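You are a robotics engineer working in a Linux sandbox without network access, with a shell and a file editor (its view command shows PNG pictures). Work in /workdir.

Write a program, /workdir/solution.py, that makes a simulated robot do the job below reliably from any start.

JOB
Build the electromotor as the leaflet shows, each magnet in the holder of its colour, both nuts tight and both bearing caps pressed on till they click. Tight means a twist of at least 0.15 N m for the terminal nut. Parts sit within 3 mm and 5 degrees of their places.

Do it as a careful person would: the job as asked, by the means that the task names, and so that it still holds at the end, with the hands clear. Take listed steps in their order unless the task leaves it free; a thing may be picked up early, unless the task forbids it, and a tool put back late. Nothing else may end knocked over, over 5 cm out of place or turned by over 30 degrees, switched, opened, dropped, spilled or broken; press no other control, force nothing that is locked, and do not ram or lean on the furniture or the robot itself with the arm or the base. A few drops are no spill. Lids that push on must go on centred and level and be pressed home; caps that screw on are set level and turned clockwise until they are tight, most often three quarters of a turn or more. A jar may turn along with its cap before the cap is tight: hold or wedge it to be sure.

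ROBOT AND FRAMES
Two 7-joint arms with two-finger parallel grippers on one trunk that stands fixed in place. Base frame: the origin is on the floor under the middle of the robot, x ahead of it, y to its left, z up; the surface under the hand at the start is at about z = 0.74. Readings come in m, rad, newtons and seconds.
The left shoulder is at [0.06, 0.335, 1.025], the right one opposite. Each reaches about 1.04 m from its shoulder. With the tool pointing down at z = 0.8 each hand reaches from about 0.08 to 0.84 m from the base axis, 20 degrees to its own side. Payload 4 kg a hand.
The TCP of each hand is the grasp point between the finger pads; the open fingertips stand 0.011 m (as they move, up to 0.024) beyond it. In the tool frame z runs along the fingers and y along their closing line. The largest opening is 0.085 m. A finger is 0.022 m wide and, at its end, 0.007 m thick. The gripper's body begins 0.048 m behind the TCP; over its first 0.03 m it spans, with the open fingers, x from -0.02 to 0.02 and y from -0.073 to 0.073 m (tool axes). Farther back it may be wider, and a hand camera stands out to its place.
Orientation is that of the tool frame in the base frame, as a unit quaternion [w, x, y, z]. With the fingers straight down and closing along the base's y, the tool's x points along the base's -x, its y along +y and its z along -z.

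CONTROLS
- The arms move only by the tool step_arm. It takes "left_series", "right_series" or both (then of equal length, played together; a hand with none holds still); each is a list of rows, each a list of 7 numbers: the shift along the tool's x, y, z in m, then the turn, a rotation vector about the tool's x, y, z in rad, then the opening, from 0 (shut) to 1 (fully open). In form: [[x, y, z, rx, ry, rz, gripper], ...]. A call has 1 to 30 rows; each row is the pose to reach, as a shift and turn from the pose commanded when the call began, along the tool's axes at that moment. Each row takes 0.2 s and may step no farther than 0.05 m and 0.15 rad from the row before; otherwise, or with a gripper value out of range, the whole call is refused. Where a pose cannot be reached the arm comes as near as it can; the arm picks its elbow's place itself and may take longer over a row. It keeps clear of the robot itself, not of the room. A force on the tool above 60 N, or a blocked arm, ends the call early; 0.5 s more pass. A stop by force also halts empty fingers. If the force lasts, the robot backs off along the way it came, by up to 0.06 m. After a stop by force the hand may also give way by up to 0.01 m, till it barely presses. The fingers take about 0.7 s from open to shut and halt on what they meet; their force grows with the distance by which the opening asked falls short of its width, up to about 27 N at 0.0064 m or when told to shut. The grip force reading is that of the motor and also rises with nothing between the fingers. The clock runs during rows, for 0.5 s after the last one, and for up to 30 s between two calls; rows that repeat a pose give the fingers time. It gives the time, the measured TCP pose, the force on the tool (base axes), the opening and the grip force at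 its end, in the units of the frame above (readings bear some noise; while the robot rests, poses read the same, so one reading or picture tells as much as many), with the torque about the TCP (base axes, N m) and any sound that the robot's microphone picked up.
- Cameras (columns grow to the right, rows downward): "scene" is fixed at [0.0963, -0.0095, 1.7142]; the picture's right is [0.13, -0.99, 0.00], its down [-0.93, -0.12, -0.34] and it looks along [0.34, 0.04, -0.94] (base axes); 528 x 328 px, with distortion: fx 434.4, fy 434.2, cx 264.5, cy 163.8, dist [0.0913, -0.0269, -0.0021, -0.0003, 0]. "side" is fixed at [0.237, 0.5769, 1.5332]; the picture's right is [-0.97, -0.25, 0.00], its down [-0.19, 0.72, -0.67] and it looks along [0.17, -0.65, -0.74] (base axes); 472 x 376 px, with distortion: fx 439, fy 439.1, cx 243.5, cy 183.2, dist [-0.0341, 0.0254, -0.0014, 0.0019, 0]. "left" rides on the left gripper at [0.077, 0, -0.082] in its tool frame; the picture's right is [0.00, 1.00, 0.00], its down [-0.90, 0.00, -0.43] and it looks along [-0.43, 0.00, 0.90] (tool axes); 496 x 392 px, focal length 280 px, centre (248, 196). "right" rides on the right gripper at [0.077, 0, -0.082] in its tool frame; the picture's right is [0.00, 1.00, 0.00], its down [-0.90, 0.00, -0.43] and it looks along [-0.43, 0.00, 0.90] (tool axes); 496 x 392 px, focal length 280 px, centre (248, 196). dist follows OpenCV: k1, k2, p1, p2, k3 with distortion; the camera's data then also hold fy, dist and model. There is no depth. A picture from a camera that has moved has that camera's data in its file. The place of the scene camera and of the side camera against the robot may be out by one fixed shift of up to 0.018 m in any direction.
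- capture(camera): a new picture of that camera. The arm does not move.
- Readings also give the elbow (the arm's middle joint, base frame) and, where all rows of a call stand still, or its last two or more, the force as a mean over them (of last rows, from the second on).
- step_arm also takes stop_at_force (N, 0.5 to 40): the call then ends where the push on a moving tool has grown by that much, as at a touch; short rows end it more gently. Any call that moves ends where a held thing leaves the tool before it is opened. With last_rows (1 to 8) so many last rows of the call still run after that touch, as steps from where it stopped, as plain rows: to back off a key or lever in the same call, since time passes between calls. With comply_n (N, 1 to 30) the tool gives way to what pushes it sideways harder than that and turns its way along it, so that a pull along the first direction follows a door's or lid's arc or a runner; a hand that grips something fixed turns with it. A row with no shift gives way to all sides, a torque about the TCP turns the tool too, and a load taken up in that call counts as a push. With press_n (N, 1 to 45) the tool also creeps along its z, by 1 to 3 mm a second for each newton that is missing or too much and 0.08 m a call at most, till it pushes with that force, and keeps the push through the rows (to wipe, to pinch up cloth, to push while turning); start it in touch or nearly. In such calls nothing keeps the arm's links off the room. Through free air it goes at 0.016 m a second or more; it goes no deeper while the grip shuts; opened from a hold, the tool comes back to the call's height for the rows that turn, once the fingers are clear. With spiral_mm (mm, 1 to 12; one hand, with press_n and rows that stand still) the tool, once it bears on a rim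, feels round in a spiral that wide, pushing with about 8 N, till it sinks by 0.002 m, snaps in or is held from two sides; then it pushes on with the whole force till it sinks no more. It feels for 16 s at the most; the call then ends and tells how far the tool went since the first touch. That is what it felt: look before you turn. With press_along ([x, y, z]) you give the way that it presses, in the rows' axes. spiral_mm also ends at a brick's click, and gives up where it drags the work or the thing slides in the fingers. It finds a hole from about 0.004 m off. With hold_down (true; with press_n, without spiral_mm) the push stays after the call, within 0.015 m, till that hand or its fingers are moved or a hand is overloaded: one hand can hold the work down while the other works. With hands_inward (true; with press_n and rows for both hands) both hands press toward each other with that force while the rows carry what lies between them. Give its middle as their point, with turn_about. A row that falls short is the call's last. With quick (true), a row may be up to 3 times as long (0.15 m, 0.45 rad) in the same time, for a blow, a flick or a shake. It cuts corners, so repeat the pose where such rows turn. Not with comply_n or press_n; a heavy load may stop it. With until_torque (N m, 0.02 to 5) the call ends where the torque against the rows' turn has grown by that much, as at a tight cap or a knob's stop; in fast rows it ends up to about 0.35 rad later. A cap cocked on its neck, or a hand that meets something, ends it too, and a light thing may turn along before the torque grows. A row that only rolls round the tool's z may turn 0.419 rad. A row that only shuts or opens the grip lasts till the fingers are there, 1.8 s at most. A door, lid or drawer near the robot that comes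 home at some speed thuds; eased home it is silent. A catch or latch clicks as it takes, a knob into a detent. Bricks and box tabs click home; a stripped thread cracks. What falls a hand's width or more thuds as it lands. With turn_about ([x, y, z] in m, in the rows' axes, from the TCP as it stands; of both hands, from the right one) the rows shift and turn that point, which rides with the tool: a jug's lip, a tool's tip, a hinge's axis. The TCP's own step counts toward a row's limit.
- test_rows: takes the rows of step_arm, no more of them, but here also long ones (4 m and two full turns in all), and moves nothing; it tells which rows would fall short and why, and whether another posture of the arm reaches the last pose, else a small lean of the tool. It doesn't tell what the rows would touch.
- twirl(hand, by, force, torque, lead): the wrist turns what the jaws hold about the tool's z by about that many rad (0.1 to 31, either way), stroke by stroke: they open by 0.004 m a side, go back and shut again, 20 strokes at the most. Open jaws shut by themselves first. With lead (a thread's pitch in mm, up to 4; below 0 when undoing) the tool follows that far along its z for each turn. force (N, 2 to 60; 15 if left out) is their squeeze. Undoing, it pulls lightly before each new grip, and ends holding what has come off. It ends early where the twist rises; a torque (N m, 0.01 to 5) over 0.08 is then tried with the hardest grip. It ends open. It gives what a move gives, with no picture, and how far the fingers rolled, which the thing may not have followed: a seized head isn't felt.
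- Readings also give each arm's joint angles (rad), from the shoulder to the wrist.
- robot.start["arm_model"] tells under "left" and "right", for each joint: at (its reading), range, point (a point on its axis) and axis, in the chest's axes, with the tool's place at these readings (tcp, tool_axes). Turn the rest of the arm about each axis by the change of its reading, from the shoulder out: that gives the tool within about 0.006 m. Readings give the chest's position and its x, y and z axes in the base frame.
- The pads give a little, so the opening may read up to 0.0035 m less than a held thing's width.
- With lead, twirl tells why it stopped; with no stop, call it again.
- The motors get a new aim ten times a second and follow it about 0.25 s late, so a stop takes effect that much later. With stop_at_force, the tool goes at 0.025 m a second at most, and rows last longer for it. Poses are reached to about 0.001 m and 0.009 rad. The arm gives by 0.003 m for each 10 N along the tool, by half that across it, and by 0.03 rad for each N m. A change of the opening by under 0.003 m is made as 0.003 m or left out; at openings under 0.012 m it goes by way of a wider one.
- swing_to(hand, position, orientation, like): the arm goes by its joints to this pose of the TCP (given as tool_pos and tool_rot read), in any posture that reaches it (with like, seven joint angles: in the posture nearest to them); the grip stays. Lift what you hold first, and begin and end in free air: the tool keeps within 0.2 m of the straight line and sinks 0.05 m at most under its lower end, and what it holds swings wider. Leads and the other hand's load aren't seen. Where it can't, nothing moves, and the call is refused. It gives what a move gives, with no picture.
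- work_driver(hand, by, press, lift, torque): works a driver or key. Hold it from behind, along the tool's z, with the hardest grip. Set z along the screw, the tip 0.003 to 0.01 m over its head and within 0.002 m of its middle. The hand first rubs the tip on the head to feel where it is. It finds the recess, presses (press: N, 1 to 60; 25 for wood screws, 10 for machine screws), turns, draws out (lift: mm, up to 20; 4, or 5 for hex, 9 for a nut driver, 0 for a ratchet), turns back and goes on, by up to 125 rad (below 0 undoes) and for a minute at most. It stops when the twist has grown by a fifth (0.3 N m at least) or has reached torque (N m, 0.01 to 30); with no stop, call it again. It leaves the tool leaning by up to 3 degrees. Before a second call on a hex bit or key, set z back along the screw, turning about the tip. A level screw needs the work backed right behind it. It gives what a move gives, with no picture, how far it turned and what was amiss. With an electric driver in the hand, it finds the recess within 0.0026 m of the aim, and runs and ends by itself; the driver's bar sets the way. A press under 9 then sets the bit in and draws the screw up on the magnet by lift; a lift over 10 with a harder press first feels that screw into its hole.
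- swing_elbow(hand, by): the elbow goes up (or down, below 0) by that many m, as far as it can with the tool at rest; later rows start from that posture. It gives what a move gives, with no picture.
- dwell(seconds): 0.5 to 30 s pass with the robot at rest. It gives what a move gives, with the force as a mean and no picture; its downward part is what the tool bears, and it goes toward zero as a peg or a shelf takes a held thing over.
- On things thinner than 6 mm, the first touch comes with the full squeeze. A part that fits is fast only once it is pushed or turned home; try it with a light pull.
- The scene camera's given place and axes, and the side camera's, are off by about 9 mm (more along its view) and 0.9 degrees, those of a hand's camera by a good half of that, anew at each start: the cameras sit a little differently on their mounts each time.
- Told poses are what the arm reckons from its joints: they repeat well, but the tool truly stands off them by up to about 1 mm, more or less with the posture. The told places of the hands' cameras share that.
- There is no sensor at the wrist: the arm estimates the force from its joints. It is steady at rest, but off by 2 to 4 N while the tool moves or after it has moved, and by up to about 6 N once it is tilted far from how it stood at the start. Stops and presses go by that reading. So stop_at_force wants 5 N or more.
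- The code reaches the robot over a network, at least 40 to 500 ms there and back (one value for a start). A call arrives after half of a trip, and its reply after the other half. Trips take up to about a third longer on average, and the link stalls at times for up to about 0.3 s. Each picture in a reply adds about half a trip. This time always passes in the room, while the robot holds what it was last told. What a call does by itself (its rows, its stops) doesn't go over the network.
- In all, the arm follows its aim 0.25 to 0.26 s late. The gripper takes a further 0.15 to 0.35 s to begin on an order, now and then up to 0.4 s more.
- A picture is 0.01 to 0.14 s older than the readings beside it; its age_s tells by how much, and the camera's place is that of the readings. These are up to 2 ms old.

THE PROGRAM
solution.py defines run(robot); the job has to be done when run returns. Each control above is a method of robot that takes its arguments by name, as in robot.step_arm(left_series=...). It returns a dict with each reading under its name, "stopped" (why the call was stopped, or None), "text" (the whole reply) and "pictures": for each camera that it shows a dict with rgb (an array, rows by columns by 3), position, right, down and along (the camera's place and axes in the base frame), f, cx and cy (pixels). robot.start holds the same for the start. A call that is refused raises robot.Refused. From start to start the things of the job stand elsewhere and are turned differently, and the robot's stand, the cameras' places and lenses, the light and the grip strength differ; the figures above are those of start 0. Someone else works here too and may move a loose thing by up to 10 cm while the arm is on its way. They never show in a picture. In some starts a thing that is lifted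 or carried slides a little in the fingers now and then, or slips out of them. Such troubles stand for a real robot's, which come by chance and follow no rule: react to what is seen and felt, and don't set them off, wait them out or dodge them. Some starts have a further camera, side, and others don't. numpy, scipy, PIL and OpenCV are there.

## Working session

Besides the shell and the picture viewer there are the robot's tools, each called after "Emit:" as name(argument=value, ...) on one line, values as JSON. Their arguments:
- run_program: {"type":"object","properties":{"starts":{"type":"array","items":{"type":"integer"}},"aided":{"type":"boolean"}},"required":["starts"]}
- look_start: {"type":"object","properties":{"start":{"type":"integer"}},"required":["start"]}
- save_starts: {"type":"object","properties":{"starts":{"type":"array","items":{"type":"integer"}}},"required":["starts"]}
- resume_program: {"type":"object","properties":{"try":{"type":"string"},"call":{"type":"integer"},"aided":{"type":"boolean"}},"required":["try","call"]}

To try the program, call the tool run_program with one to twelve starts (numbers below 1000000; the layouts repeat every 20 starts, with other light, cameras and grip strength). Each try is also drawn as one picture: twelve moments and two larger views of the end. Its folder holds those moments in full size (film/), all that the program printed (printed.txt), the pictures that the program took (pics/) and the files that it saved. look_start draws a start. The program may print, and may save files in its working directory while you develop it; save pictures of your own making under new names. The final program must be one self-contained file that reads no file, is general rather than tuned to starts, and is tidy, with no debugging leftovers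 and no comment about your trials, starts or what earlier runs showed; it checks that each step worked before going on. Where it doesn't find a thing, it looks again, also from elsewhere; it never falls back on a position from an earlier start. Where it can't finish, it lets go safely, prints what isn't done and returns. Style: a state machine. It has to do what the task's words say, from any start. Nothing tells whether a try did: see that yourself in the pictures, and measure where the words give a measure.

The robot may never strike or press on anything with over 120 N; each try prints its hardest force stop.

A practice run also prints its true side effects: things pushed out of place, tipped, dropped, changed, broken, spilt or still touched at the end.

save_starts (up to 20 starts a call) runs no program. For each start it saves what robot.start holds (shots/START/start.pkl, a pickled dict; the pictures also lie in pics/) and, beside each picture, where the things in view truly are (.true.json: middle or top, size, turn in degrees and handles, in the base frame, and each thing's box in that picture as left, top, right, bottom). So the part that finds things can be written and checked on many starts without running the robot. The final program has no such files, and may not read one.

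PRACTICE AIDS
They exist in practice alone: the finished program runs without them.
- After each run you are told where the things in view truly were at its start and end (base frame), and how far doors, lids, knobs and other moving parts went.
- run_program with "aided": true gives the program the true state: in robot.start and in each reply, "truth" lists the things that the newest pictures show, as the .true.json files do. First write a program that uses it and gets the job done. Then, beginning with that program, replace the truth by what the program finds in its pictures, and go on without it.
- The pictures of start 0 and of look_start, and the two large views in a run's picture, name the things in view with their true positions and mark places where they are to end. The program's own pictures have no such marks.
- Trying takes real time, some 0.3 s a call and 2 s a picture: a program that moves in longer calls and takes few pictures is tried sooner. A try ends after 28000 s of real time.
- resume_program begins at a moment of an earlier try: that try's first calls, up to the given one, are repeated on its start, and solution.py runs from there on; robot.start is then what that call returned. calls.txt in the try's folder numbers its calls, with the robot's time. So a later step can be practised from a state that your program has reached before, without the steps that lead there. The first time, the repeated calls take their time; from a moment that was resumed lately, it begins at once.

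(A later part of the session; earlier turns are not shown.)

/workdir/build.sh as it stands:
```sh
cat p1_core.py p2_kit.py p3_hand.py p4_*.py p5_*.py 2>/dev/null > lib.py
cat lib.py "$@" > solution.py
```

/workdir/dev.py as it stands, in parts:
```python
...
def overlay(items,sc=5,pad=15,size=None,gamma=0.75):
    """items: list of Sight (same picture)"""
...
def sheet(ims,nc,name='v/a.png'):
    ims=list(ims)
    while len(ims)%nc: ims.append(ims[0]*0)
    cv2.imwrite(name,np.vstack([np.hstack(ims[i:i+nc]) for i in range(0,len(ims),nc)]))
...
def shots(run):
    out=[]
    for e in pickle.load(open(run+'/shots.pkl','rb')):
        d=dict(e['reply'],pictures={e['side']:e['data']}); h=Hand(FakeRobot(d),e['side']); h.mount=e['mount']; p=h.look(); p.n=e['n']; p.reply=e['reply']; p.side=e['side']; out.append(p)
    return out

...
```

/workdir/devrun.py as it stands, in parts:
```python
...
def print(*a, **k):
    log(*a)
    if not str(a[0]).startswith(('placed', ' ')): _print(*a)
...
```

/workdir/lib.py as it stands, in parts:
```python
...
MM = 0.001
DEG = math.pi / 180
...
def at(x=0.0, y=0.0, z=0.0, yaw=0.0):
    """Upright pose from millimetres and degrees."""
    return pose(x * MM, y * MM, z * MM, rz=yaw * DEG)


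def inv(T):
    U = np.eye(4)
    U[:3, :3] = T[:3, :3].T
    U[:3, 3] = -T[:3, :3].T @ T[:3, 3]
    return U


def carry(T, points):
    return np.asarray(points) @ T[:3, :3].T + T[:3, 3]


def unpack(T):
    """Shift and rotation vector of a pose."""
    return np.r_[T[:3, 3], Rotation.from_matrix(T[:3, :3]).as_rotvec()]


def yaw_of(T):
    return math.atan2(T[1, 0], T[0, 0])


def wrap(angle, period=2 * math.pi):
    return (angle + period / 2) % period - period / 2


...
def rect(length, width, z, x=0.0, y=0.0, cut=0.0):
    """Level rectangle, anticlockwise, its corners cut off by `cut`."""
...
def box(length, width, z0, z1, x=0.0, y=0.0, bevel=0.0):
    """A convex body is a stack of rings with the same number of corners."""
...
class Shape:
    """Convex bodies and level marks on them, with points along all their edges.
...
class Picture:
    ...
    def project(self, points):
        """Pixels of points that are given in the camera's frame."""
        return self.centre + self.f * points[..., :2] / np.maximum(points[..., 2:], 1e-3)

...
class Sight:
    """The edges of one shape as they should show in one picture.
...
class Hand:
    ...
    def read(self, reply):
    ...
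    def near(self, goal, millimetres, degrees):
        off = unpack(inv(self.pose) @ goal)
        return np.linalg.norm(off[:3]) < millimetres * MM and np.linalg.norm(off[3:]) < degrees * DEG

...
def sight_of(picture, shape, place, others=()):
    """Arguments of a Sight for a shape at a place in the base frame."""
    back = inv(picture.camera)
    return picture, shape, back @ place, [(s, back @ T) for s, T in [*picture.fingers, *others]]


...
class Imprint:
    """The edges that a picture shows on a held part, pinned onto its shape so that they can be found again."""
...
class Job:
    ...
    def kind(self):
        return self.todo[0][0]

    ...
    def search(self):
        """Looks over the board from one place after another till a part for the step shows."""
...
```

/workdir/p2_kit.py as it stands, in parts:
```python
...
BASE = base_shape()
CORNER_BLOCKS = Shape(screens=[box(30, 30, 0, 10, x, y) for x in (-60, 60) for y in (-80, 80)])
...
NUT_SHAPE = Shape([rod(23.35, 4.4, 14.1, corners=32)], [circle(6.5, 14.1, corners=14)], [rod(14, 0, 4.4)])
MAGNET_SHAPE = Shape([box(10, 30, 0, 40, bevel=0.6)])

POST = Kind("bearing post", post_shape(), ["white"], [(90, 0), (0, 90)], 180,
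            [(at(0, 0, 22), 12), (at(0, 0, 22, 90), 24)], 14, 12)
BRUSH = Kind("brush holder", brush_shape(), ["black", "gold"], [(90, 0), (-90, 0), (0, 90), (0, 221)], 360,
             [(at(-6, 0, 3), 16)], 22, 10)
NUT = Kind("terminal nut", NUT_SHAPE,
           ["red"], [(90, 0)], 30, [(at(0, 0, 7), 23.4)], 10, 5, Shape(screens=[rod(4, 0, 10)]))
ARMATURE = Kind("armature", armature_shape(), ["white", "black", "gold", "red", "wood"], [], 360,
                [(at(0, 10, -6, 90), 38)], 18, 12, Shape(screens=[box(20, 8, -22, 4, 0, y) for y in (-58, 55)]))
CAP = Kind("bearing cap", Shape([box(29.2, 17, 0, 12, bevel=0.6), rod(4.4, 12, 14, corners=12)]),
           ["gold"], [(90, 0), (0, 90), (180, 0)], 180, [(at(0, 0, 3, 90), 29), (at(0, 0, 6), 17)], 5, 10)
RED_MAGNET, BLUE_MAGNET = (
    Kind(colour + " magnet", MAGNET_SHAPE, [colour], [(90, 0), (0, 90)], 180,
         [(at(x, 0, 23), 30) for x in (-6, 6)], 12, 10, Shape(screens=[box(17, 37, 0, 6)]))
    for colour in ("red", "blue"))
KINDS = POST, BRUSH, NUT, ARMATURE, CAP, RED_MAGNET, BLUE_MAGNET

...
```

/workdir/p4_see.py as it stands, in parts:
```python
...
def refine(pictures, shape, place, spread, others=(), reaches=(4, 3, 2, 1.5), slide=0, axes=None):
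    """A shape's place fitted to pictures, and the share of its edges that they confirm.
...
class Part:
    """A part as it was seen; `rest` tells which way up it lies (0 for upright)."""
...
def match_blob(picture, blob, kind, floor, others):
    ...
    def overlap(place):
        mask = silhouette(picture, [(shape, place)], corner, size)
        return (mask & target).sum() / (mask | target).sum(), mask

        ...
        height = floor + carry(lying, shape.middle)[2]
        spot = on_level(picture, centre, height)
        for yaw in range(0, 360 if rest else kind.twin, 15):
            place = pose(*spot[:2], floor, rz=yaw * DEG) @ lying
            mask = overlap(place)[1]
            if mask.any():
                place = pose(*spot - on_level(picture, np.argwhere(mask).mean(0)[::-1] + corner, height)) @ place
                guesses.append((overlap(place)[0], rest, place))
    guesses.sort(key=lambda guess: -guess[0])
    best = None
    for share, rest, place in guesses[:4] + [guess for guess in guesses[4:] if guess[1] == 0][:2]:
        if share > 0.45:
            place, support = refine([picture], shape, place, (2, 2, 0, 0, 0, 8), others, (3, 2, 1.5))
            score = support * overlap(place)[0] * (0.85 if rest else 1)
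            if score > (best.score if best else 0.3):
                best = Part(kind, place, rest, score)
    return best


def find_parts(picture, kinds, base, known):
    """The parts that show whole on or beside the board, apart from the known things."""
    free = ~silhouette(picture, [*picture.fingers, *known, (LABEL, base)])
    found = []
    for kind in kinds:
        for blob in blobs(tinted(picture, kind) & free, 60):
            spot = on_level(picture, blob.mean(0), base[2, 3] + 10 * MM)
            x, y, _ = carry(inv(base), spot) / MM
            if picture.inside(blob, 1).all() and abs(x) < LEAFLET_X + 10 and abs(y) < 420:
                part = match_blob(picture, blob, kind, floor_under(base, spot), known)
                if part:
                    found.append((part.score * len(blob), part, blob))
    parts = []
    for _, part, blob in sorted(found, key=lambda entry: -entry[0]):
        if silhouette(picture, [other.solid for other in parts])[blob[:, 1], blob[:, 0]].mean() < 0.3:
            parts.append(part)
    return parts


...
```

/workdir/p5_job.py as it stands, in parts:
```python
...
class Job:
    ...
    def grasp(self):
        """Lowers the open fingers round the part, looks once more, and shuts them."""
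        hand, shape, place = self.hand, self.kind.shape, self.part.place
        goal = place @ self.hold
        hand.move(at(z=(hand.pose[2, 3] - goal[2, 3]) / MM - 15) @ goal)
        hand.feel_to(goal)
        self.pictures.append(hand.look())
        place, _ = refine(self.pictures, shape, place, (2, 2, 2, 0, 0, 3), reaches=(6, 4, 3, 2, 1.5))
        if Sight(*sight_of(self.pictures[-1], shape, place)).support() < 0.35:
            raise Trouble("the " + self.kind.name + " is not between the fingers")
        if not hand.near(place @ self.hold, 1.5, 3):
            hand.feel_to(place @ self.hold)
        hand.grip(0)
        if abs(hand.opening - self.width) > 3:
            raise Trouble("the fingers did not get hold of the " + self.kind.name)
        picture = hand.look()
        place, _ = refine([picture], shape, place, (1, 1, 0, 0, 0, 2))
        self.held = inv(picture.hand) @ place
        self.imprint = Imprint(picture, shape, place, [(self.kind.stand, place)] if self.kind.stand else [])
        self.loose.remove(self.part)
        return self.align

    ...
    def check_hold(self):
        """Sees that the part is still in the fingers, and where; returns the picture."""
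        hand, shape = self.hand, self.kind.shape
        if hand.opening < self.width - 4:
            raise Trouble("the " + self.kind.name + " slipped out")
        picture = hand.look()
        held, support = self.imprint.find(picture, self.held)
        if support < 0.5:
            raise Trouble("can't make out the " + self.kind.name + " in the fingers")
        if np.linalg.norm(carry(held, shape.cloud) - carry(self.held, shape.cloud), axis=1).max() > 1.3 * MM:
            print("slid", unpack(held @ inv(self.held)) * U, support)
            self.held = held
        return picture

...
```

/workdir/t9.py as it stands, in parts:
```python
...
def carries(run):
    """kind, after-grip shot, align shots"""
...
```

View /workdir/v/a.png

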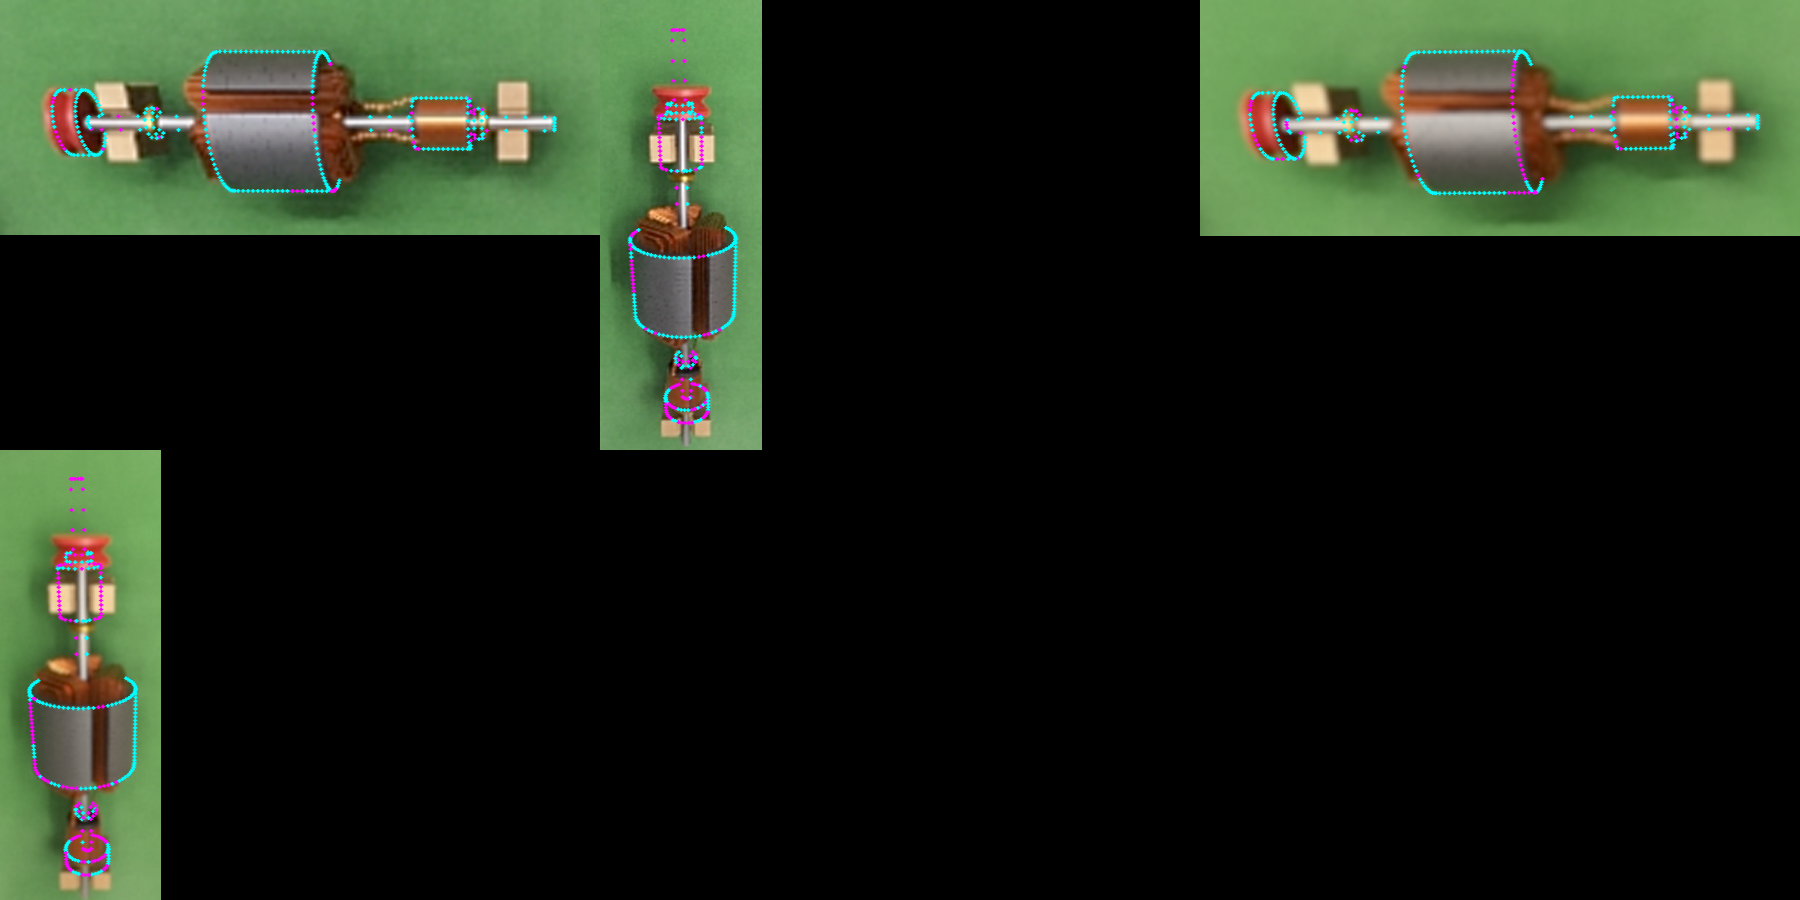

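```bash
cd /workdir && python3 - <<'E'
s=open('p4_see.py').read()
old=s[s.index("    guesses.sort(key=lambda guess: -guess[0])\n    best = None"):s.index("def find_parts(")]
new='''    guesses.sort(key=lambda guess: -guess[0])
    upright = [guess for guess in guesses[4:] if guess[1] == 0][:2]
    best = None
    for share, rest, place in guesses[:4] + upright:
        if share > 0.4:
            place, support = refine([picture], shape, place, (3, 3, 0, 0, 0, 8), others, (3, 2, 1.5), int(reach / 8))
            score = support * overlap(place)[0] * (0.85 if rest else 1)
            if score > (best.score if best else 0.3):
                best = Part(kind, place, rest, score)
    return best


'''
s=s.replace(old,new)
open('p4_see.py','w').write(s)
s=open('p2_kit.py').read()
s=s.replace("KINDS = POST,","ARMATURE.rests = [at(z=22)]\nKINDS = POST,")
open('p2_kit.py','w').write(s)
E
sh build.sh
cat > t11.py <<'E'
# finder on all shots where note_parts ran; compare with nominal layout
from dev import *
import re,glob,time
NOM={POST:[(-80,170),(-80,235)],CAP:[(-10,170),(-10,235)],BLUE_MAGNET:[(70,165)],RED_MAGNET:[(70,240)],BRUSH:[(-26,-150),(-26,-205)],NUT:[(-90,-265),(-25,-265)],ARMATURE:[(90,-208)]}
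n=bad=0;t=time.time();sc={k:[] for k in KINDS}
for run in sorted(glob.glob('runs/'+sys.argv[1]+'*')):
    L=open(f'{run}/log.txt').read().split('\n'); S=shots(run); E=pickle.load(open(f'{run}/shots.pkl','rb'))
    for i,l in enumerate(L):
        if ' seen ' in l:
            k=int(re.search(r'shot (\d+)',L[i-1])[1]); p=S[k]; B=E[k]['job']['job']['base'][1]
            done=[(KINDS[e[1][0][1]].shape,B@e[1][1][1]) for e in E[k]['job']['job']['done'][1]]
            for f in find_parts(p,KINDS,B,[(BASE,B),(CORNER_BLOCKS,B)]+done):
                m=carry(inv(B),f.middle)*1e3; d=min(np.linalg.norm(m[:2]-q) for q in NOM[f.kind]); y=wrap(yaw_of(inv(B)@f.place)/DEG,f.kind.twin)
                n+=1; sc[f.kind].append(f.score)
                if d>3 or f.rest or (abs(y)>4 and f.kind is not NUT): bad+=1; print(run[-7:],k,f.kind.name,f.rest,m.round(),round(y),round(f.score,2))
print(n,bad,time.time()-t)
for k in KINDS: print(k.name,len(sc[k]),np.percentile(sc[k],[0,10,50]))
E
python3 t11.py 019
```

```text
start10 47 blue magnet 0 [ 71. 166.  20.] 6 0.72
start10 47 terminal nut 1 [ 77. 241.  12.] -2 0.43
start10 52 red magnet 0 [ 69. 241.  20.] 5 0.69
start11 49 terminal nut 1 [ 72. 234.  12.] -4 0.47
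_start9 47 red magnet 0 [ 67. 236.  20.] 1 0.49
156 5 47.864787101745605
bearing post 20 [0.59 0.66 0.76]
brush holder 20 [0.54 0.55 0.62]
terminal nut 38 [0.43 0.67 0.91]
armature 8 [0.4  0.52 0.59]
bearing cap 36 [0.79 0.85 0.92]
red magnet 14 [0.49 0.6  0.69]
blue magnet 20 [0.56 0.62 0.71]
```

```bash
cd /workdir && python3 - <<'E'
s=open('p5_job.py').read()
s=s.replace("place, _ = refine(self.pictures, shape, place, (2, 2, 2, 0, 0, 3), reaches=(6, 4, 3, 2, 1.5))","place, _ = refine(self.pictures, shape, place, (2, 2, 2, 0, 0, 3), self.stands, (6, 4, 3, 2, 1.5))")
s=s.replace("if Sight(*sight_of(self.pictures[-1], shape, place)).support() < 0.35:","if Sight(*sight_of(self.pictures[-1], shape, place, self.stands)).support() < 0.35:")
s=s.replace("place, _ = refine([picture], shape, place, (1, 1, 0, 0, 0, 2))","place, _ = refine([picture], shape, place, (1, 1, 0, 0, 0, 2), self.stands)")
s=s.replace("Imprint(picture, shape, place, [(self.kind.stand, place)] if self.kind.stand else [])","Imprint(picture, shape, place, self.stands)")
open('p5_job.py','w').write(s)
s=open('p2_kit.py').read()
s=s.replace("MAGNET_SHAPE = Shape([box(10, 30, 0, 40, bevel=0.6)])","MAGNET_SHAPE = Shape([box(10, 30, 0, 40, bevel=0.6)], [rect(9.2, 29.2, 40)])")
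open('p2_kit.py','w').write(s)
E
sh build.sh
cat > t12.py <<'E'
from dev import *
from t9 import carries
ims=[]
for run in ('019_start8','019_start9','019_start11'):
    run='runs/'+run; S=shots(run); E=pickle.load(open(run+'/shots.pkl','rb'))
    for kind,g,al in carries(run):
        if kind.shape is not MAGNET_SHAPE: continue
        J=E[g]['job']['job']; B=J['base'][1]; place=J['part'][3]; st=[(KINDS[e[1][0][1]].stand,e[1][1][1]) for e in J['stands'][1]]
        p1,s1=refine(S[g-2:g],kind.shape,place,(2,2,2,0,0,3),st,(6,4,3,2,1.5))
        p2,s2=refine([S[g]],kind.shape,p1,(1,1,0,0,0,2),st)
        print(unpack(inv(B)@p1)*U,round(s1,2),unpack(inv(S[g].hand)@p2)*U,round(s2,2), 'old',unpack(E[al[0]]['job']['job']['held'][1])*U)
        ims+=[overlay([Sight(*sight_of(S[k],kind.shape,T,st))],size=(300,300)) for k,T in ((g-2,p1),(g-1,p1),(g,p2))]
sheet(ims,6)
E
python3 t12.py
```

```text
[ 70.51 240.28   0.5    0.13   0.15   0.68] 0.85 [ -5.91  -0.31 -47.21  -0.64   0.22 179.55] 0.7 old [  -6.84   -0.64  -47.55    0.64   -0.22 -179.98]
[ 69.77 165.1   -0.19   0.13   0.15   0.63] 0.86 [  6.22  -0.2  -47.56   0.38   0.12 179.27] 0.67 old [  5.88  -0.38 -47.28   0.38   0.12 179.37]
[ 70.67 240.14  -0.1    0.01  -0.01   0.39] 0.86 [ -6.92  -0.08 -47.29  -0.22   0.23 179.03] 0.76 old [ -6.98  -0.09 -47.12  -0.22   0.23 178.79]
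[ 70.75 165.31   0.35   0.01  -0.01   0.21] 0.86 [  4.98  -0.27 -46.54  -0.3    0.33 176.42] 0.76 old [  5.14  -0.21 -46.68  -0.3    0.33 176.67]
[ 69.56 239.75  -0.23  -0.14   0.04   0.27] 0.88 [  -5.94    0.    -47.01    0.29   -0.23 -179.36] 0.74 old [  -5.41   -0.04  -47.6     0.29   -0.23 -179.57]
[ 70.71 164.52  -0.    -0.14   0.04   0.45] 0.83 [  5.56   0.12 -47.62  -0.05  -0.06 179.72] 0.7 old [  6.14   0.01 -48.13  -0.05  -0.06 179.83]
```

View /workdir/v/a.png

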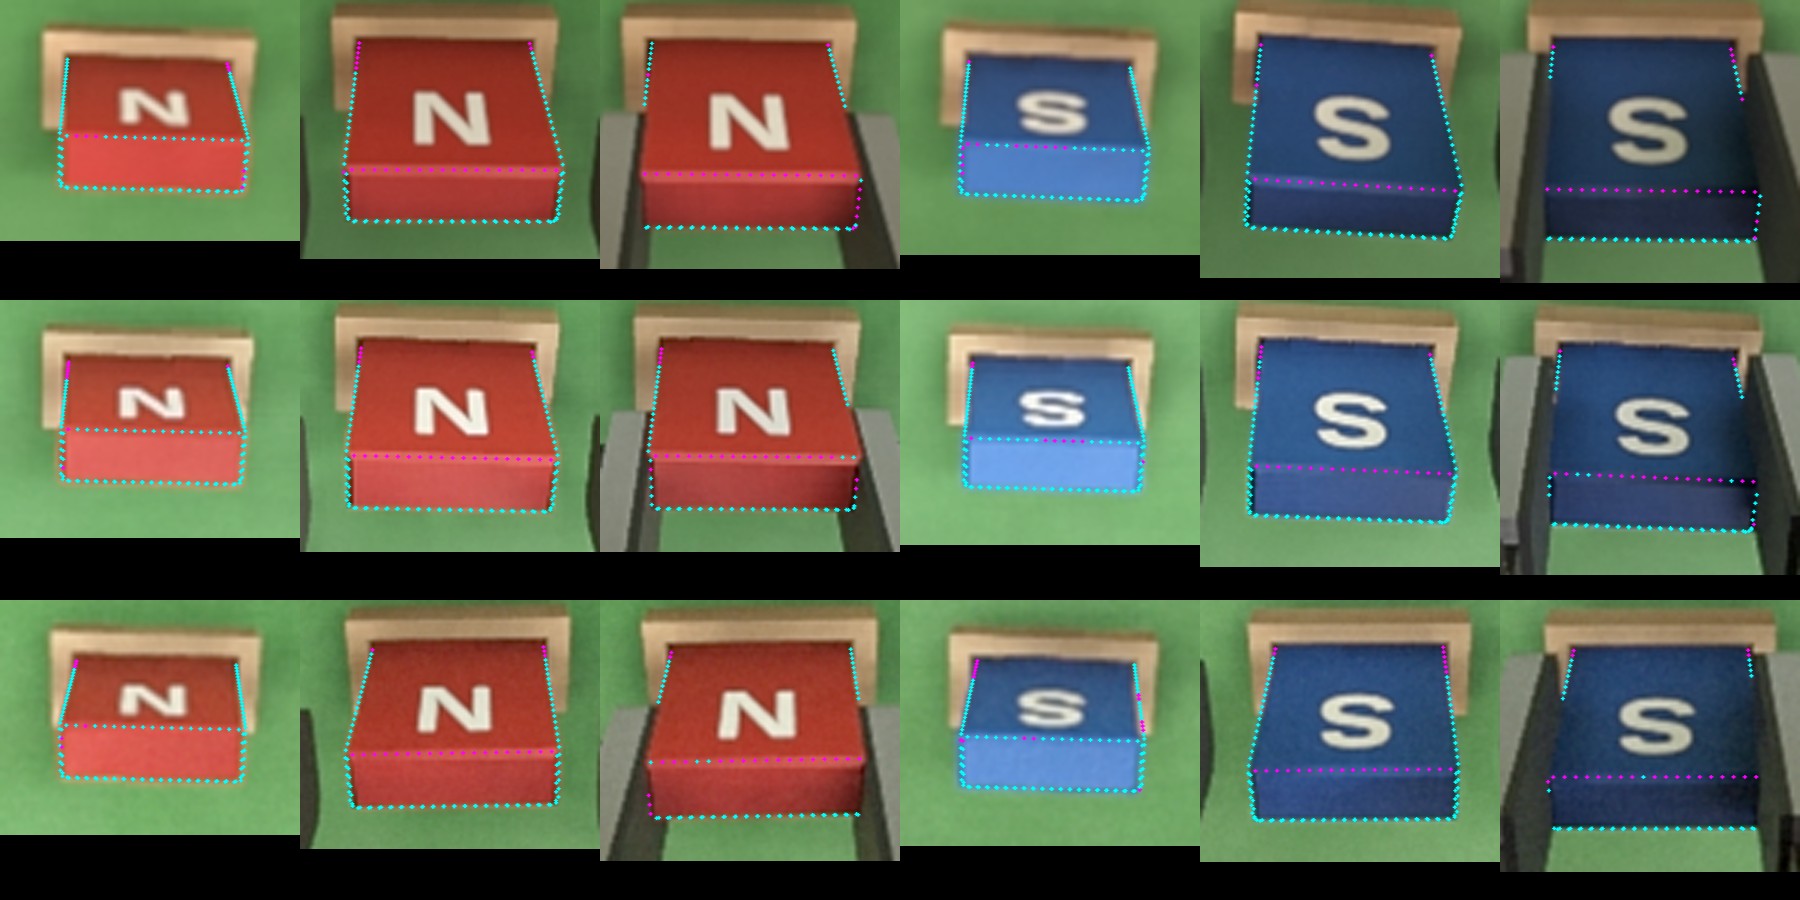

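```bash
cd /workdir && python3 - <<'E'
s=open('p2_kit.py').read()
s=s.replace("Shape([box(10, 30, 0, 40, bevel=0.6)], [rect(9.2, 29.2, 40)])","Shape([box(10, 30, 0, 40, bevel=0.8)], [rect(8.2, 28.2, 40)])")
open('p2_kit.py','w').write(s)
s=open('p5_job.py').read()
s=s.replace("if not hand.near(place @ self.hold, 1.5, 3):","if not hand.near(place @ self.hold, 1.5, 1.5 if self.kind is not NUT else 20):")
s=s.replace("""        if np.linalg.norm(carry(held, shape.cloud) - carry(self.held, shape.cloud), axis=1).max() > 1.3 * MM:
""","""        before, now = (picture.project(carry(inv(hand.mount) @ T, shape.cloud)) for T in (self.held, held))
        if np.linalg.norm(now - before, axis=1).max() > 1.5:
""")
open('p5_job.py','w').write(s)
E
sh build.sh; python3 t12.py; sh build.sh devrun.py
```

```text
[ 70.33 240.21   0.78   0.13   0.15   0.72] 0.8 [ -5.68  -0.1  -46.93  -0.64   0.22 179.61] 0.96 old [  -6.84   -0.64  -47.55    0.64   -0.22 -179.98]
[ 69.36 165.01  -0.2    0.13   0.15   0.8 ] 0.84 [  6.61  -0.25 -47.57   0.38   0.12 179.45] 0.82 old [  5.88  -0.38 -47.28   0.38   0.12 179.37]
[ 70.35 240.11   0.02   0.01  -0.01   0.2 ] 0.9 [ -6.53  -0.04 -47.17  -0.22   0.23 178.75] 0.95 old [ -6.98  -0.09 -47.12  -0.22   0.23 178.79]
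[ 70.56 165.26   0.55   0.01  -0.01   0.32] 0.87 [  5.2   -0.26 -46.34  -0.3    0.33 176.23] 0.82 old [  5.14  -0.21 -46.68  -0.3    0.33 176.67]
[ 69.39 239.8    0.15  -0.14   0.04   0.12] 0.85 [  -5.77   -0.01  -46.63    0.29   -0.23 -179.46] 0.93 old [  -5.41   -0.04  -47.6     0.29   -0.23 -179.57]
[ 70.49 164.56   0.21  -0.14   0.04   0.11] 0.8 [  5.74   0.15 -47.41  -0.05  -0.06 179.72] 0.91 old [  6.14   0.01 -48.13  -0.05  -0.06 179.83]
```

Emit:
run_program(starts=[12,13,14,15,16,17,18,19], aided=true)

```text
start 12: the program ran to its end; ended at 655 s after 286 calls; force stops 0; side effects: none; picture: runs/020_start12/film.png
truly, at the start (base frame, m): bearing post middle [0.34, 0.32, 0.789], turned -90.0 degrees; bearing post middle [0.34, 0.255, 0.789], turned -90.0 degrees; wound armature middle [0.51, -0.123, 0.787], turned 0.0 degrees; red magnet block middle [0.49, 0.325, 0.785], turned -90.0 degrees; blue magnet block middle [0.49, 0.25, 0.785], turned -90.0 degrees; brush holder middle [0.394, -0.065, 0.79], turned -90.0 degrees; brush holder middle [0.394, -0.12, 0.79], turned -90.0 degrees; bearing cap middle [0.41, 0.32, 0.772], turned -90.0 degrees; bearing cap middle [0.41, 0.255, 0.772], turned -90.0 degrees; terminal nut middle [0.33, -0.18, 0.772], turned -90.0 degrees; terminal nut middle [0.395, -0.18, 0.772], turned -90.0 degrees; motor base middle [0.42, 0.085, 0.786], turned -90.0 degrees; electromotor board middle [0.425, 0.075, 0.765], turned -90.0 degrees; electromotor leaflet middle [0.727, 0.04, 0.873], turned -89.0 degrees
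truly, at the end (base frame, m): bearing post middle [0.42, 0.14, 0.805], turned -90.0 degrees; bearing post middle [0.42, 0.027, 0.805], turned -90.0 degrees; wound armature middle [0.42, 0.086, 0.819], turned 0.0 degrees; red magnet block middle [0.394, 0.095, 0.815], turned -90.0 degrees; blue magnet block middle [0.446, 0.095, 0.815], turned -90.0 degrees; brush holder middle [0.39, 0.047, 0.806], turned -90.0 degrees; brush holder middle [0.45, 0.048, 0.806], turned 91.0 degrees; bearing cap middle [0.42, 0.14, 0.832], turned -90.0 degrees; bearing cap middle [0.42, 0.027, 0.832], turned -90.0 degrees; terminal nut middle [0.464, 0.047, 0.8], turned -178.0 degrees; terminal nut middle [0.376, 0.047, 0.8], turned -119.0 degrees; motor base middle [0.42, 0.085, 0.786], turned -90.0 degrees; electromotor board middle [0.425, 0.075, 0.765], turned -90.0 degrees; electromotor leaflet middle [0.727, 0.04, 0.873], turned -89.0 degrees
robot time 655.0 real 471 calls 286

start 13: the program ran to its end; ended at 698 s after 291 calls; force stops 0; side effects: none; picture: runs/020_start13/film.png
truly, at the start (base frame, m): bearing post middle [0.39, 0.22, 0.789], turned -90.0 degrees; bearing post middle [0.39, 0.155, 0.789], turned -90.0 degrees; wound armature middle [0.56, -0.223, 0.787], turned 0.0 degrees; red magnet block middle [0.54, 0.225, 0.785], turned -90.0 degrees; blue magnet block middle [0.54, 0.15, 0.785], turned -90.0 degrees; brush holder middle [0.444, -0.165, 0.79], turned -90.0 degrees; brush holder middle [0.444, -0.22, 0.79], turned -90.0 degrees; bearing cap middle [0.46, 0.22, 0.772], turned -90.0 degrees; bearing cap middle [0.46, 0.155, 0.772], turned -90.0 degrees; terminal nut middle [0.38, -0.28, 0.772], turned -90.0 degrees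; terminal nut middle [0.445, -0.28, 0.772], turned -90.0 degrees; motor base middle [0.47, -0.015, 0.786], turned -90.0 degrees; electromotor board middle [0.475, -0.025, 0.765], turned -90.0 degrees; electromotor leaflet middle [0.76, -0.077, 0.873], turned -91.0 degrees
truly, at the end (base frame, m): bearing post middle [0.471, 0.04, 0.805], turned -90.0 degrees; bearing post middle [0.47, -0.073, 0.805], turned -90.0 degrees; wound armature middle [0.471, -0.014, 0.819], turned 0.0 degrees; red magnet block middle [0.444, -0.005, 0.815], turned -90.0 degrees; blue magnet block middle [0.496, -0.005, 0.815], turned -91.0 degrees; brush holder middle [0.44, -0.053, 0.806], turned -90.0 degrees; brush holder middle [0.5, -0.053, 0.806], turned 90.0 degrees; bearing cap middle [0.471, 0.04, 0.832], turned -90.0 degrees; bearing cap middle [0.47, -0.073, 0.832], turned -90.0 degrees; terminal nut middle [0.514, -0.053, 0.8], turned -151.0 degrees; terminal nut middle [0.426, -0.053, 0.8], turned -89.0 degrees; motor base middle [0.47, -0.015, 0.786], turned -90.0 degrees; electromotor board middle [0.475, -0.025, 0.765], turned -90.0 degrees; electromotor leaflet middle [0.76, -0.077, 0.873], turned -91.0 degrees
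robot time 697.5 real 484 calls 291

start 14: the program ran to its end; ended at 440 s after 198 calls; force stops 0; side effects: none; picture: runs/020_start14/film.png
truly, at the start (base frame, m): bearing post middle [0.39, 0.27, 0.789], turned -90.0 degrees; bearing post middle [0.39, 0.205, 0.789], turned -90.0 degrees; wound armature middle [0.56, -0.173, 0.787], turned 0.0 degrees; red magnet block middle [0.54, 0.275, 0.785], turned -90.0 degrees; blue magnet block middle [0.54, 0.2, 0.785], turned -90.0 degrees; brush holder middle [0.444, -0.115, 0.79], turned -90.0 degrees; brush holder middle [0.444, -0.17, 0.79], turned -90.0 degrees; bearing cap middle [0.46, 0.27, 0.772], turned -90.0 degrees; bearing cap middle [0.46, 0.205, 0.772], turned -90.0 degrees; terminal nut middle [0.38, -0.23, 0.772], turned -90.0 degrees; terminal nut middle [0.445, -0.23, 0.772], turned -90.0 degrees; motor base middle [0.47, 0.035, 0.786], turned -90.0 degrees; electromotor board middle [0.475, 0.025, 0.765], turned -90.0 degrees; electromotor leaflet middle [0.785, 0.149, 0.873], turned -89.0 degrees
truly, at the end (base frame, m): bearing post middle [0.47, 0.091, 0.805], turned -90.0 degrees; bearing post middle [0.47, -0.022, 0.805], turned -90.0 degrees; wound armature middle [0.56, -0.173, 0.787], turned 0.0 degrees; red magnet block middle [0.54, 0.275, 0.785], turned -90.0 degrees; blue magnet block middle [0.54, 0.2, 0.785], turned -90.0 degrees; brush holder middle [0.44, -0.002, 0.806], turned -90.0 degrees; brush holder middle [0.5, -0.002, 0.806], turned 90.0 degrees; bearing cap middle [0.46, 0.27, 0.772], turned -90.0 degrees; bearing cap middle [0.46, 0.205, 0.772], turned -90.0 degrees; terminal nut middle [0.514, -0.003, 0.806], turned -135.0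 degrees; terminal nut middle [0.426, -0.002, 0.8], turned -99.0 degrees; motor base middle [0.47, 0.036, 0.786], turned -90.0 degrees; electromotor board middle [0.475, 0.025, 0.765], turned -90.0 degrees; electromotor leaflet middle [0.785, 0.149, 0.873], turned -89.0 degrees
trouble: the right hand met something on its way
not done: terminal nut
not done: armature
not done: bearing cap
not done: bearing cap
not done: red magnet
not done: blue magnet
robot time 440.0 real 349 calls 198

start 15: the program ran to its end; ended at 646 s after 286 calls; force stops 0; side effects: none; picture: runs/020_start15/film.png
truly, at the start (base frame, m): bearing post middle [0.34, 0.37, 0.789], turned -90.0 degrees; bearing post middle [0.34, 0.305, 0.789], turned -90.0 degrees; wound armature middle [0.51, -0.073, 0.787], turned 0.0 degrees; red magnet block middle [0.49, 0.375, 0.785], turned -90.0 degrees; blue magnet block middle [0.49, 0.3, 0.785], turned -90.0 degrees; brush holder middle [0.394, -0.015, 0.79], turned -90.0 degrees; brush holder middle [0.394, -0.07, 0.79], turned -90.0 degrees; bearing cap middle [0.41, 0.37, 0.772], turned -90.0 degrees; bearing cap middle [0.41, 0.305, 0.772], turned -90.0 degrees; terminal nut middle [0.33, -0.13, 0.772], turned -90.0 degrees; terminal nut middle [0.395, -0.13, 0.772], turned -90.0 degrees; motor base middle [0.42, 0.135, 0.786], turned -90.0 degrees; electromotor board middle [0.425, 0.125, 0.765], turned -90.0 degrees; electromotor leaflet middle [0.743, 0.059, 0.873], turned -106.0 degrees
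truly, at the end (base frame, m): bearing post middle [0.421, 0.189, 0.805], turned -90.0 degrees; bearing post middle [0.42, 0.077, 0.805], turned -91.0 degrees; wound armature middle [0.421, 0.136, 0.819], turned 0.0 degrees; red magnet block middle [0.394, 0.145, 0.815], turned -91.0 degrees; blue magnet block middle [0.446, 0.144, 0.815], turned -91.0 degrees; brush holder middle [0.39, 0.097, 0.806], turned -90.0 degrees; brush holder middle [0.451, 0.097, 0.806], turned 91.0 degrees; bearing cap middle [0.421, 0.19, 0.832], turned 90.0 degrees; bearing cap middle [0.42, 0.077, 0.832], turned -91.0 degrees; terminal nut middle [0.464, 0.096, 0.8], turned 180.0 degrees; terminal nut middle [0.376, 0.097, 0.8], turned -132.0 degrees; motor base middle [0.42, 0.135, 0.786], turned -90.0 degrees; electromotor board middle [0.425, 0.125, 0.765], turned -90.0 degrees; electromotor leaflet middle [0.743, 0.059, 0.873], turned -106.0 degrees
robot time 646.0 real 472 calls 286

start 16: the program ran to its end; ended at 666 s after 285 calls; force stops 0; side effects: none; picture: runs/020_start16/film.png
truly, at the start (base frame, m): bearing post middle [0.34, 0.27, 0.789], turned -90.0 degrees; bearing post middle [0.34, 0.205, 0.789], turned -90.0 degrees; wound armature middle [0.51, -0.173, 0.787], turned 0.0 degrees; red magnet block middle [0.49, 0.275, 0.785], turned -90.0 degrees; blue magnet block middle [0.49, 0.2, 0.785], turned -90.0 degrees; brush holder middle [0.394, -0.115, 0.79], turned -90.0 degrees; brush holder middle [0.394, -0.17, 0.79], turned -90.0 degrees; bearing cap middle [0.41, 0.27, 0.772], turned -90.0 degrees; bearing cap middle [0.41, 0.205, 0.772], turned -90.0 degrees; terminal nut middle [0.33, -0.23, 0.772], turned -90.0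 degrees; terminal nut middle [0.395, -0.23, 0.772], turned -90.0 degrees; motor base middle [0.42, 0.035, 0.786], turned -90.0 degrees; electromotor board middle [0.425, 0.025, 0.765], turned -90.0 degrees; electromotor leaflet middle [0.748, 0.043, 0.873], turned -108.0 degrees
truly, at the end (base frame, m): bearing post middle [0.421, 0.09, 0.805], turned -90.0 degrees; bearing post middle [0.42, -0.023, 0.805], turned -90.0 degrees; wound armature middle [0.421, 0.037, 0.819], turned -1.0 degrees; red magnet block middle [0.394, 0.045, 0.815], turned -91.0 degrees; blue magnet block middle [0.446, 0.045, 0.815], turned -91.0 degrees; brush holder middle [0.39, -0.002, 0.806], turned -90.0 degrees; brush holder middle [0.45, -0.003, 0.806], turned 90.0 degrees; bearing cap middle [0.421, 0.09, 0.832], turned -90.0 degrees; bearing cap middle [0.42, -0.023, 0.832], turned -90.0 degrees; terminal nut middle [0.464, -0.003, 0.8], turned -162.0 degrees; terminal nut middle [0.376, -0.003, 0.8], turned -116.0 degrees; motor base middle [0.42, 0.035, 0.786], turned -90.0 degrees; electromotor board middle [0.425, 0.025, 0.765], turned -90.0 degrees; electromotor leaflet middle [0.748, 0.043, 0.873], turned -108.0 degrees
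robot time 665.6 real 486 calls 285

start 17: the program ran to its end; ended at 625 s after 289 calls; force stops 0; side effects: none; picture: runs/020_start17/film.png
truly, at the start (base frame, m): bearing post middle [0.39, 0.37, 0.789], turned -90.0 degrees; bearing post middle [0.39, 0.305, 0.789], turned -90.0 degrees; wound armature middle [0.56, -0.073, 0.787], turned 0.0 degrees; red magnet block middle [0.54, 0.375, 0.785], turned -90.0 degrees; blue magnet block middle [0.54, 0.3, 0.785], turned -90.0 degrees; brush holder middle [0.444, -0.015, 0.79], turned -90.0 degrees; brush holder middle [0.444, -0.07, 0.79], turned -90.0 degrees; bearing cap middle [0.46, 0.37, 0.772], turned -90.0 degrees; bearing cap middle [0.46, 0.305, 0.772], turned -90.0 degrees; terminal nut middle [0.38, -0.13, 0.772], turned -90.0 degrees; terminal nut middle [0.445, -0.13, 0.772], turned -90.0 degrees; motor base middle [0.47, 0.135, 0.786], turned -90.0 degrees; electromotor board middle [0.475, 0.125, 0.765], turned -90.0 degrees; electromotor leaflet middle [0.79, 0.217, 0.873], turned -106.0 degrees
truly, at the end (base frame, m): bearing post middle [0.471, 0.19, 0.805], turned -90.0 degrees; bearing post middle [0.47, 0.077, 0.805], turned -90.0 degrees; wound armature middle [0.47, 0.136, 0.819], turned 0.0 degrees; red magnet block middle [0.445, 0.145, 0.815], turned -91.0 degrees; blue magnet block middle [0.497, 0.144, 0.815], turned -91.0 degrees; brush holder middle [0.44, 0.097, 0.806], turned -91.0 degrees; brush holder middle [0.501, 0.097, 0.806], turned 90.0 degrees; bearing cap middle [0.471, 0.19, 0.832], turned 90.0 degrees; bearing cap middle [0.47, 0.077, 0.832], turned -90.0 degrees; terminal nut middle [0.514, 0.096, 0.8], turned 172.0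 degrees; terminal nut middle [0.426, 0.097, 0.8], turned -98.0 degrees; motor base middle [0.47, 0.135, 0.786], turned -90.0 degrees; electromotor board middle [0.475, 0.125, 0.765], turned -90.0 degrees; electromotor leaflet middle [0.79, 0.217, 0.873], turned -106.0 degrees
robot time 625.4 real 453 calls 289

start 18: the program ran to its end; ended at 620 s after 288 calls; force stops 0; side effects: none; picture: runs/020_start18/film.png
truly, at the start (base frame, m): bearing post middle [0.34, 0.17, 0.789], turned -90.0 degrees; bearing post middle [0.34, 0.105, 0.789], turned -90.0 degrees; wound armature middle [0.51, -0.273, 0.787], turned 0.0 degrees; red magnet block middle [0.49, 0.175, 0.785], turned -90.0 degrees; blue magnet block middle [0.49, 0.1, 0.785], turned -90.0 degrees; brush holder middle [0.394, -0.215, 0.79], turned -90.0 degrees; brush holder middle [0.394, -0.27, 0.79], turned -90.0 degrees; bearing cap middle [0.41, 0.17, 0.772], turned -90.0 degrees; bearing cap middle [0.41, 0.105, 0.772], turned -90.0 degrees; terminal nut middle [0.33, -0.33, 0.772], turned -90.0 degrees; terminal nut middle [0.395, -0.33, 0.772], turned -90.0 degrees; motor base middle [0.42, -0.065, 0.786], turned -90.0 degrees; electromotor board middle [0.425, -0.075, 0.765], turned -90.0 degrees; electromotor leaflet middle [0.716, -0.154, 0.873], turned -88.0 degrees
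truly, at the end (base frame, m): bearing post middle [0.42, -0.01, 0.805], turned -90.0 degrees; bearing post middle [0.421, -0.123, 0.805], turned -90.0 degrees; wound armature middle [0.421, -0.063, 0.819], turned 0.0 degrees; red magnet block middle [0.394, -0.056, 0.815], turned -90.0 degrees; blue magnet block middle [0.446, -0.055, 0.815], turned -90.0 degrees; brush holder middle [0.391, -0.104, 0.806], turned -89.0 degrees; brush holder middle [0.451, -0.102, 0.806], turned 91.0 degrees; bearing cap middle [0.42, -0.01, 0.832], turned -90.0 degrees; bearing cap middle [0.421, -0.123, 0.832], turned -90.0 degrees; terminal nut middle [0.464, -0.103, 0.8], turned -148.0 degrees; terminal nut middle [0.376, -0.103, 0.8], turned -90.0 degrees; motor base middle [0.42, -0.065, 0.786], turned -90.0 degrees; electromotor board middle [0.425, -0.075, 0.765], turned -90.0 degrees; electromotor leaflet middle [0.716, -0.154, 0.873], turned -88.0 degrees
robot time 620.1 real 472 calls 288

start 19: the program ran to its end; ended at 803 s after 340 calls; force stops 0; side effects: dcm magnet red is still touched; picture: runs/020_start19/film.png
truly, at the start (base frame, m): bearing post middle [0.39, 0.22, 0.789], turned -90.0 degrees; bearing post middle [0.39, 0.155, 0.789], turned -90.0 degrees; wound armature middle [0.56, -0.223, 0.787], turned 0.0 degrees; red magnet block middle [0.54, 0.225, 0.785], turned -90.0 degrees; blue magnet block middle [0.54, 0.15, 0.785], turned -90.0 degrees; brush holder middle [0.444, -0.165, 0.79], turned -90.0 degrees; brush holder middle [0.444, -0.22, 0.79], turned -90.0 degrees; bearing cap middle [0.46, 0.22, 0.772], turned -90.0 degrees; bearing cap middle [0.46, 0.155, 0.772], turned -90.0 degrees; terminal nut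 middle [0.38, -0.28, 0.772], turned -90.0 degrees; terminal nut middle [0.445, -0.28, 0.772], turned -90.0 degrees; motor base middle [0.47, -0.015, 0.786], turned -90.0 degrees; electromotor board middle [0.475, -0.025, 0.765], turned -90.0 degrees; electromotor leaflet middle [0.779, -0.074, 0.873], turned -80.0 degrees
truly, at the end (base frame, m): bearing post middle [0.47, 0.039, 0.805], turned -90.0 degrees; bearing post middle [0.47, -0.073, 0.805], turned -90.0 degrees; wound armature middle [0.471, -0.013, 0.819], turned 0.0 degrees; red magnet block middle [0.444, -0.004, 0.816], turned -90.0 degrees; blue magnet block middle [0.54, 0.15, 0.785], turned -90.0 degrees; brush holder middle [0.44, -0.054, 0.806], turned -90.0 degrees; brush holder middle [0.5, -0.053, 0.806], turned 90.0 degrees; bearing cap middle [0.47, 0.039, 0.832], turned -90.0 degrees; bearing cap middle [0.47, -0.073, 0.832], turned -90.0 degrees; terminal nut middle [0.514, -0.054, 0.8], turned -153.0 degrees; terminal nut middle [0.426, -0.053, 0.8], turned -98.0 degrees; motor base middle [0.47, -0.015, 0.786], turned -90.0 degrees; electromotor board middle [0.475, -0.025, 0.765], turned -90.0 degrees; electromotor leaflet middle [0.779, -0.074, 0.873], turned -80.0 degrees
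trouble: the left hand met something on its way
trouble: the bearing cap is not between the fingers
trouble: the left hand met something on its way
trouble: the red magnet does not go into its seat
slid [-0.4   0.55  0.65 -2.29 -0.22 -0.35] 0.8449197860962567
trouble: the red magnet does not go into its seat
trouble: the red magnet does not go into its seat
slid [-0.23  0.17  0.39 -0.78 -0.91 -0.25] 0.8276481149012568
trouble: the red magnet does not go into its seat
trouble: the red magnet does not go into its seat
trouble: the red magnet does not go into its seat
not done: red magnet
not done: blue magnet
robot time 802.7 real 550 calls 340
```

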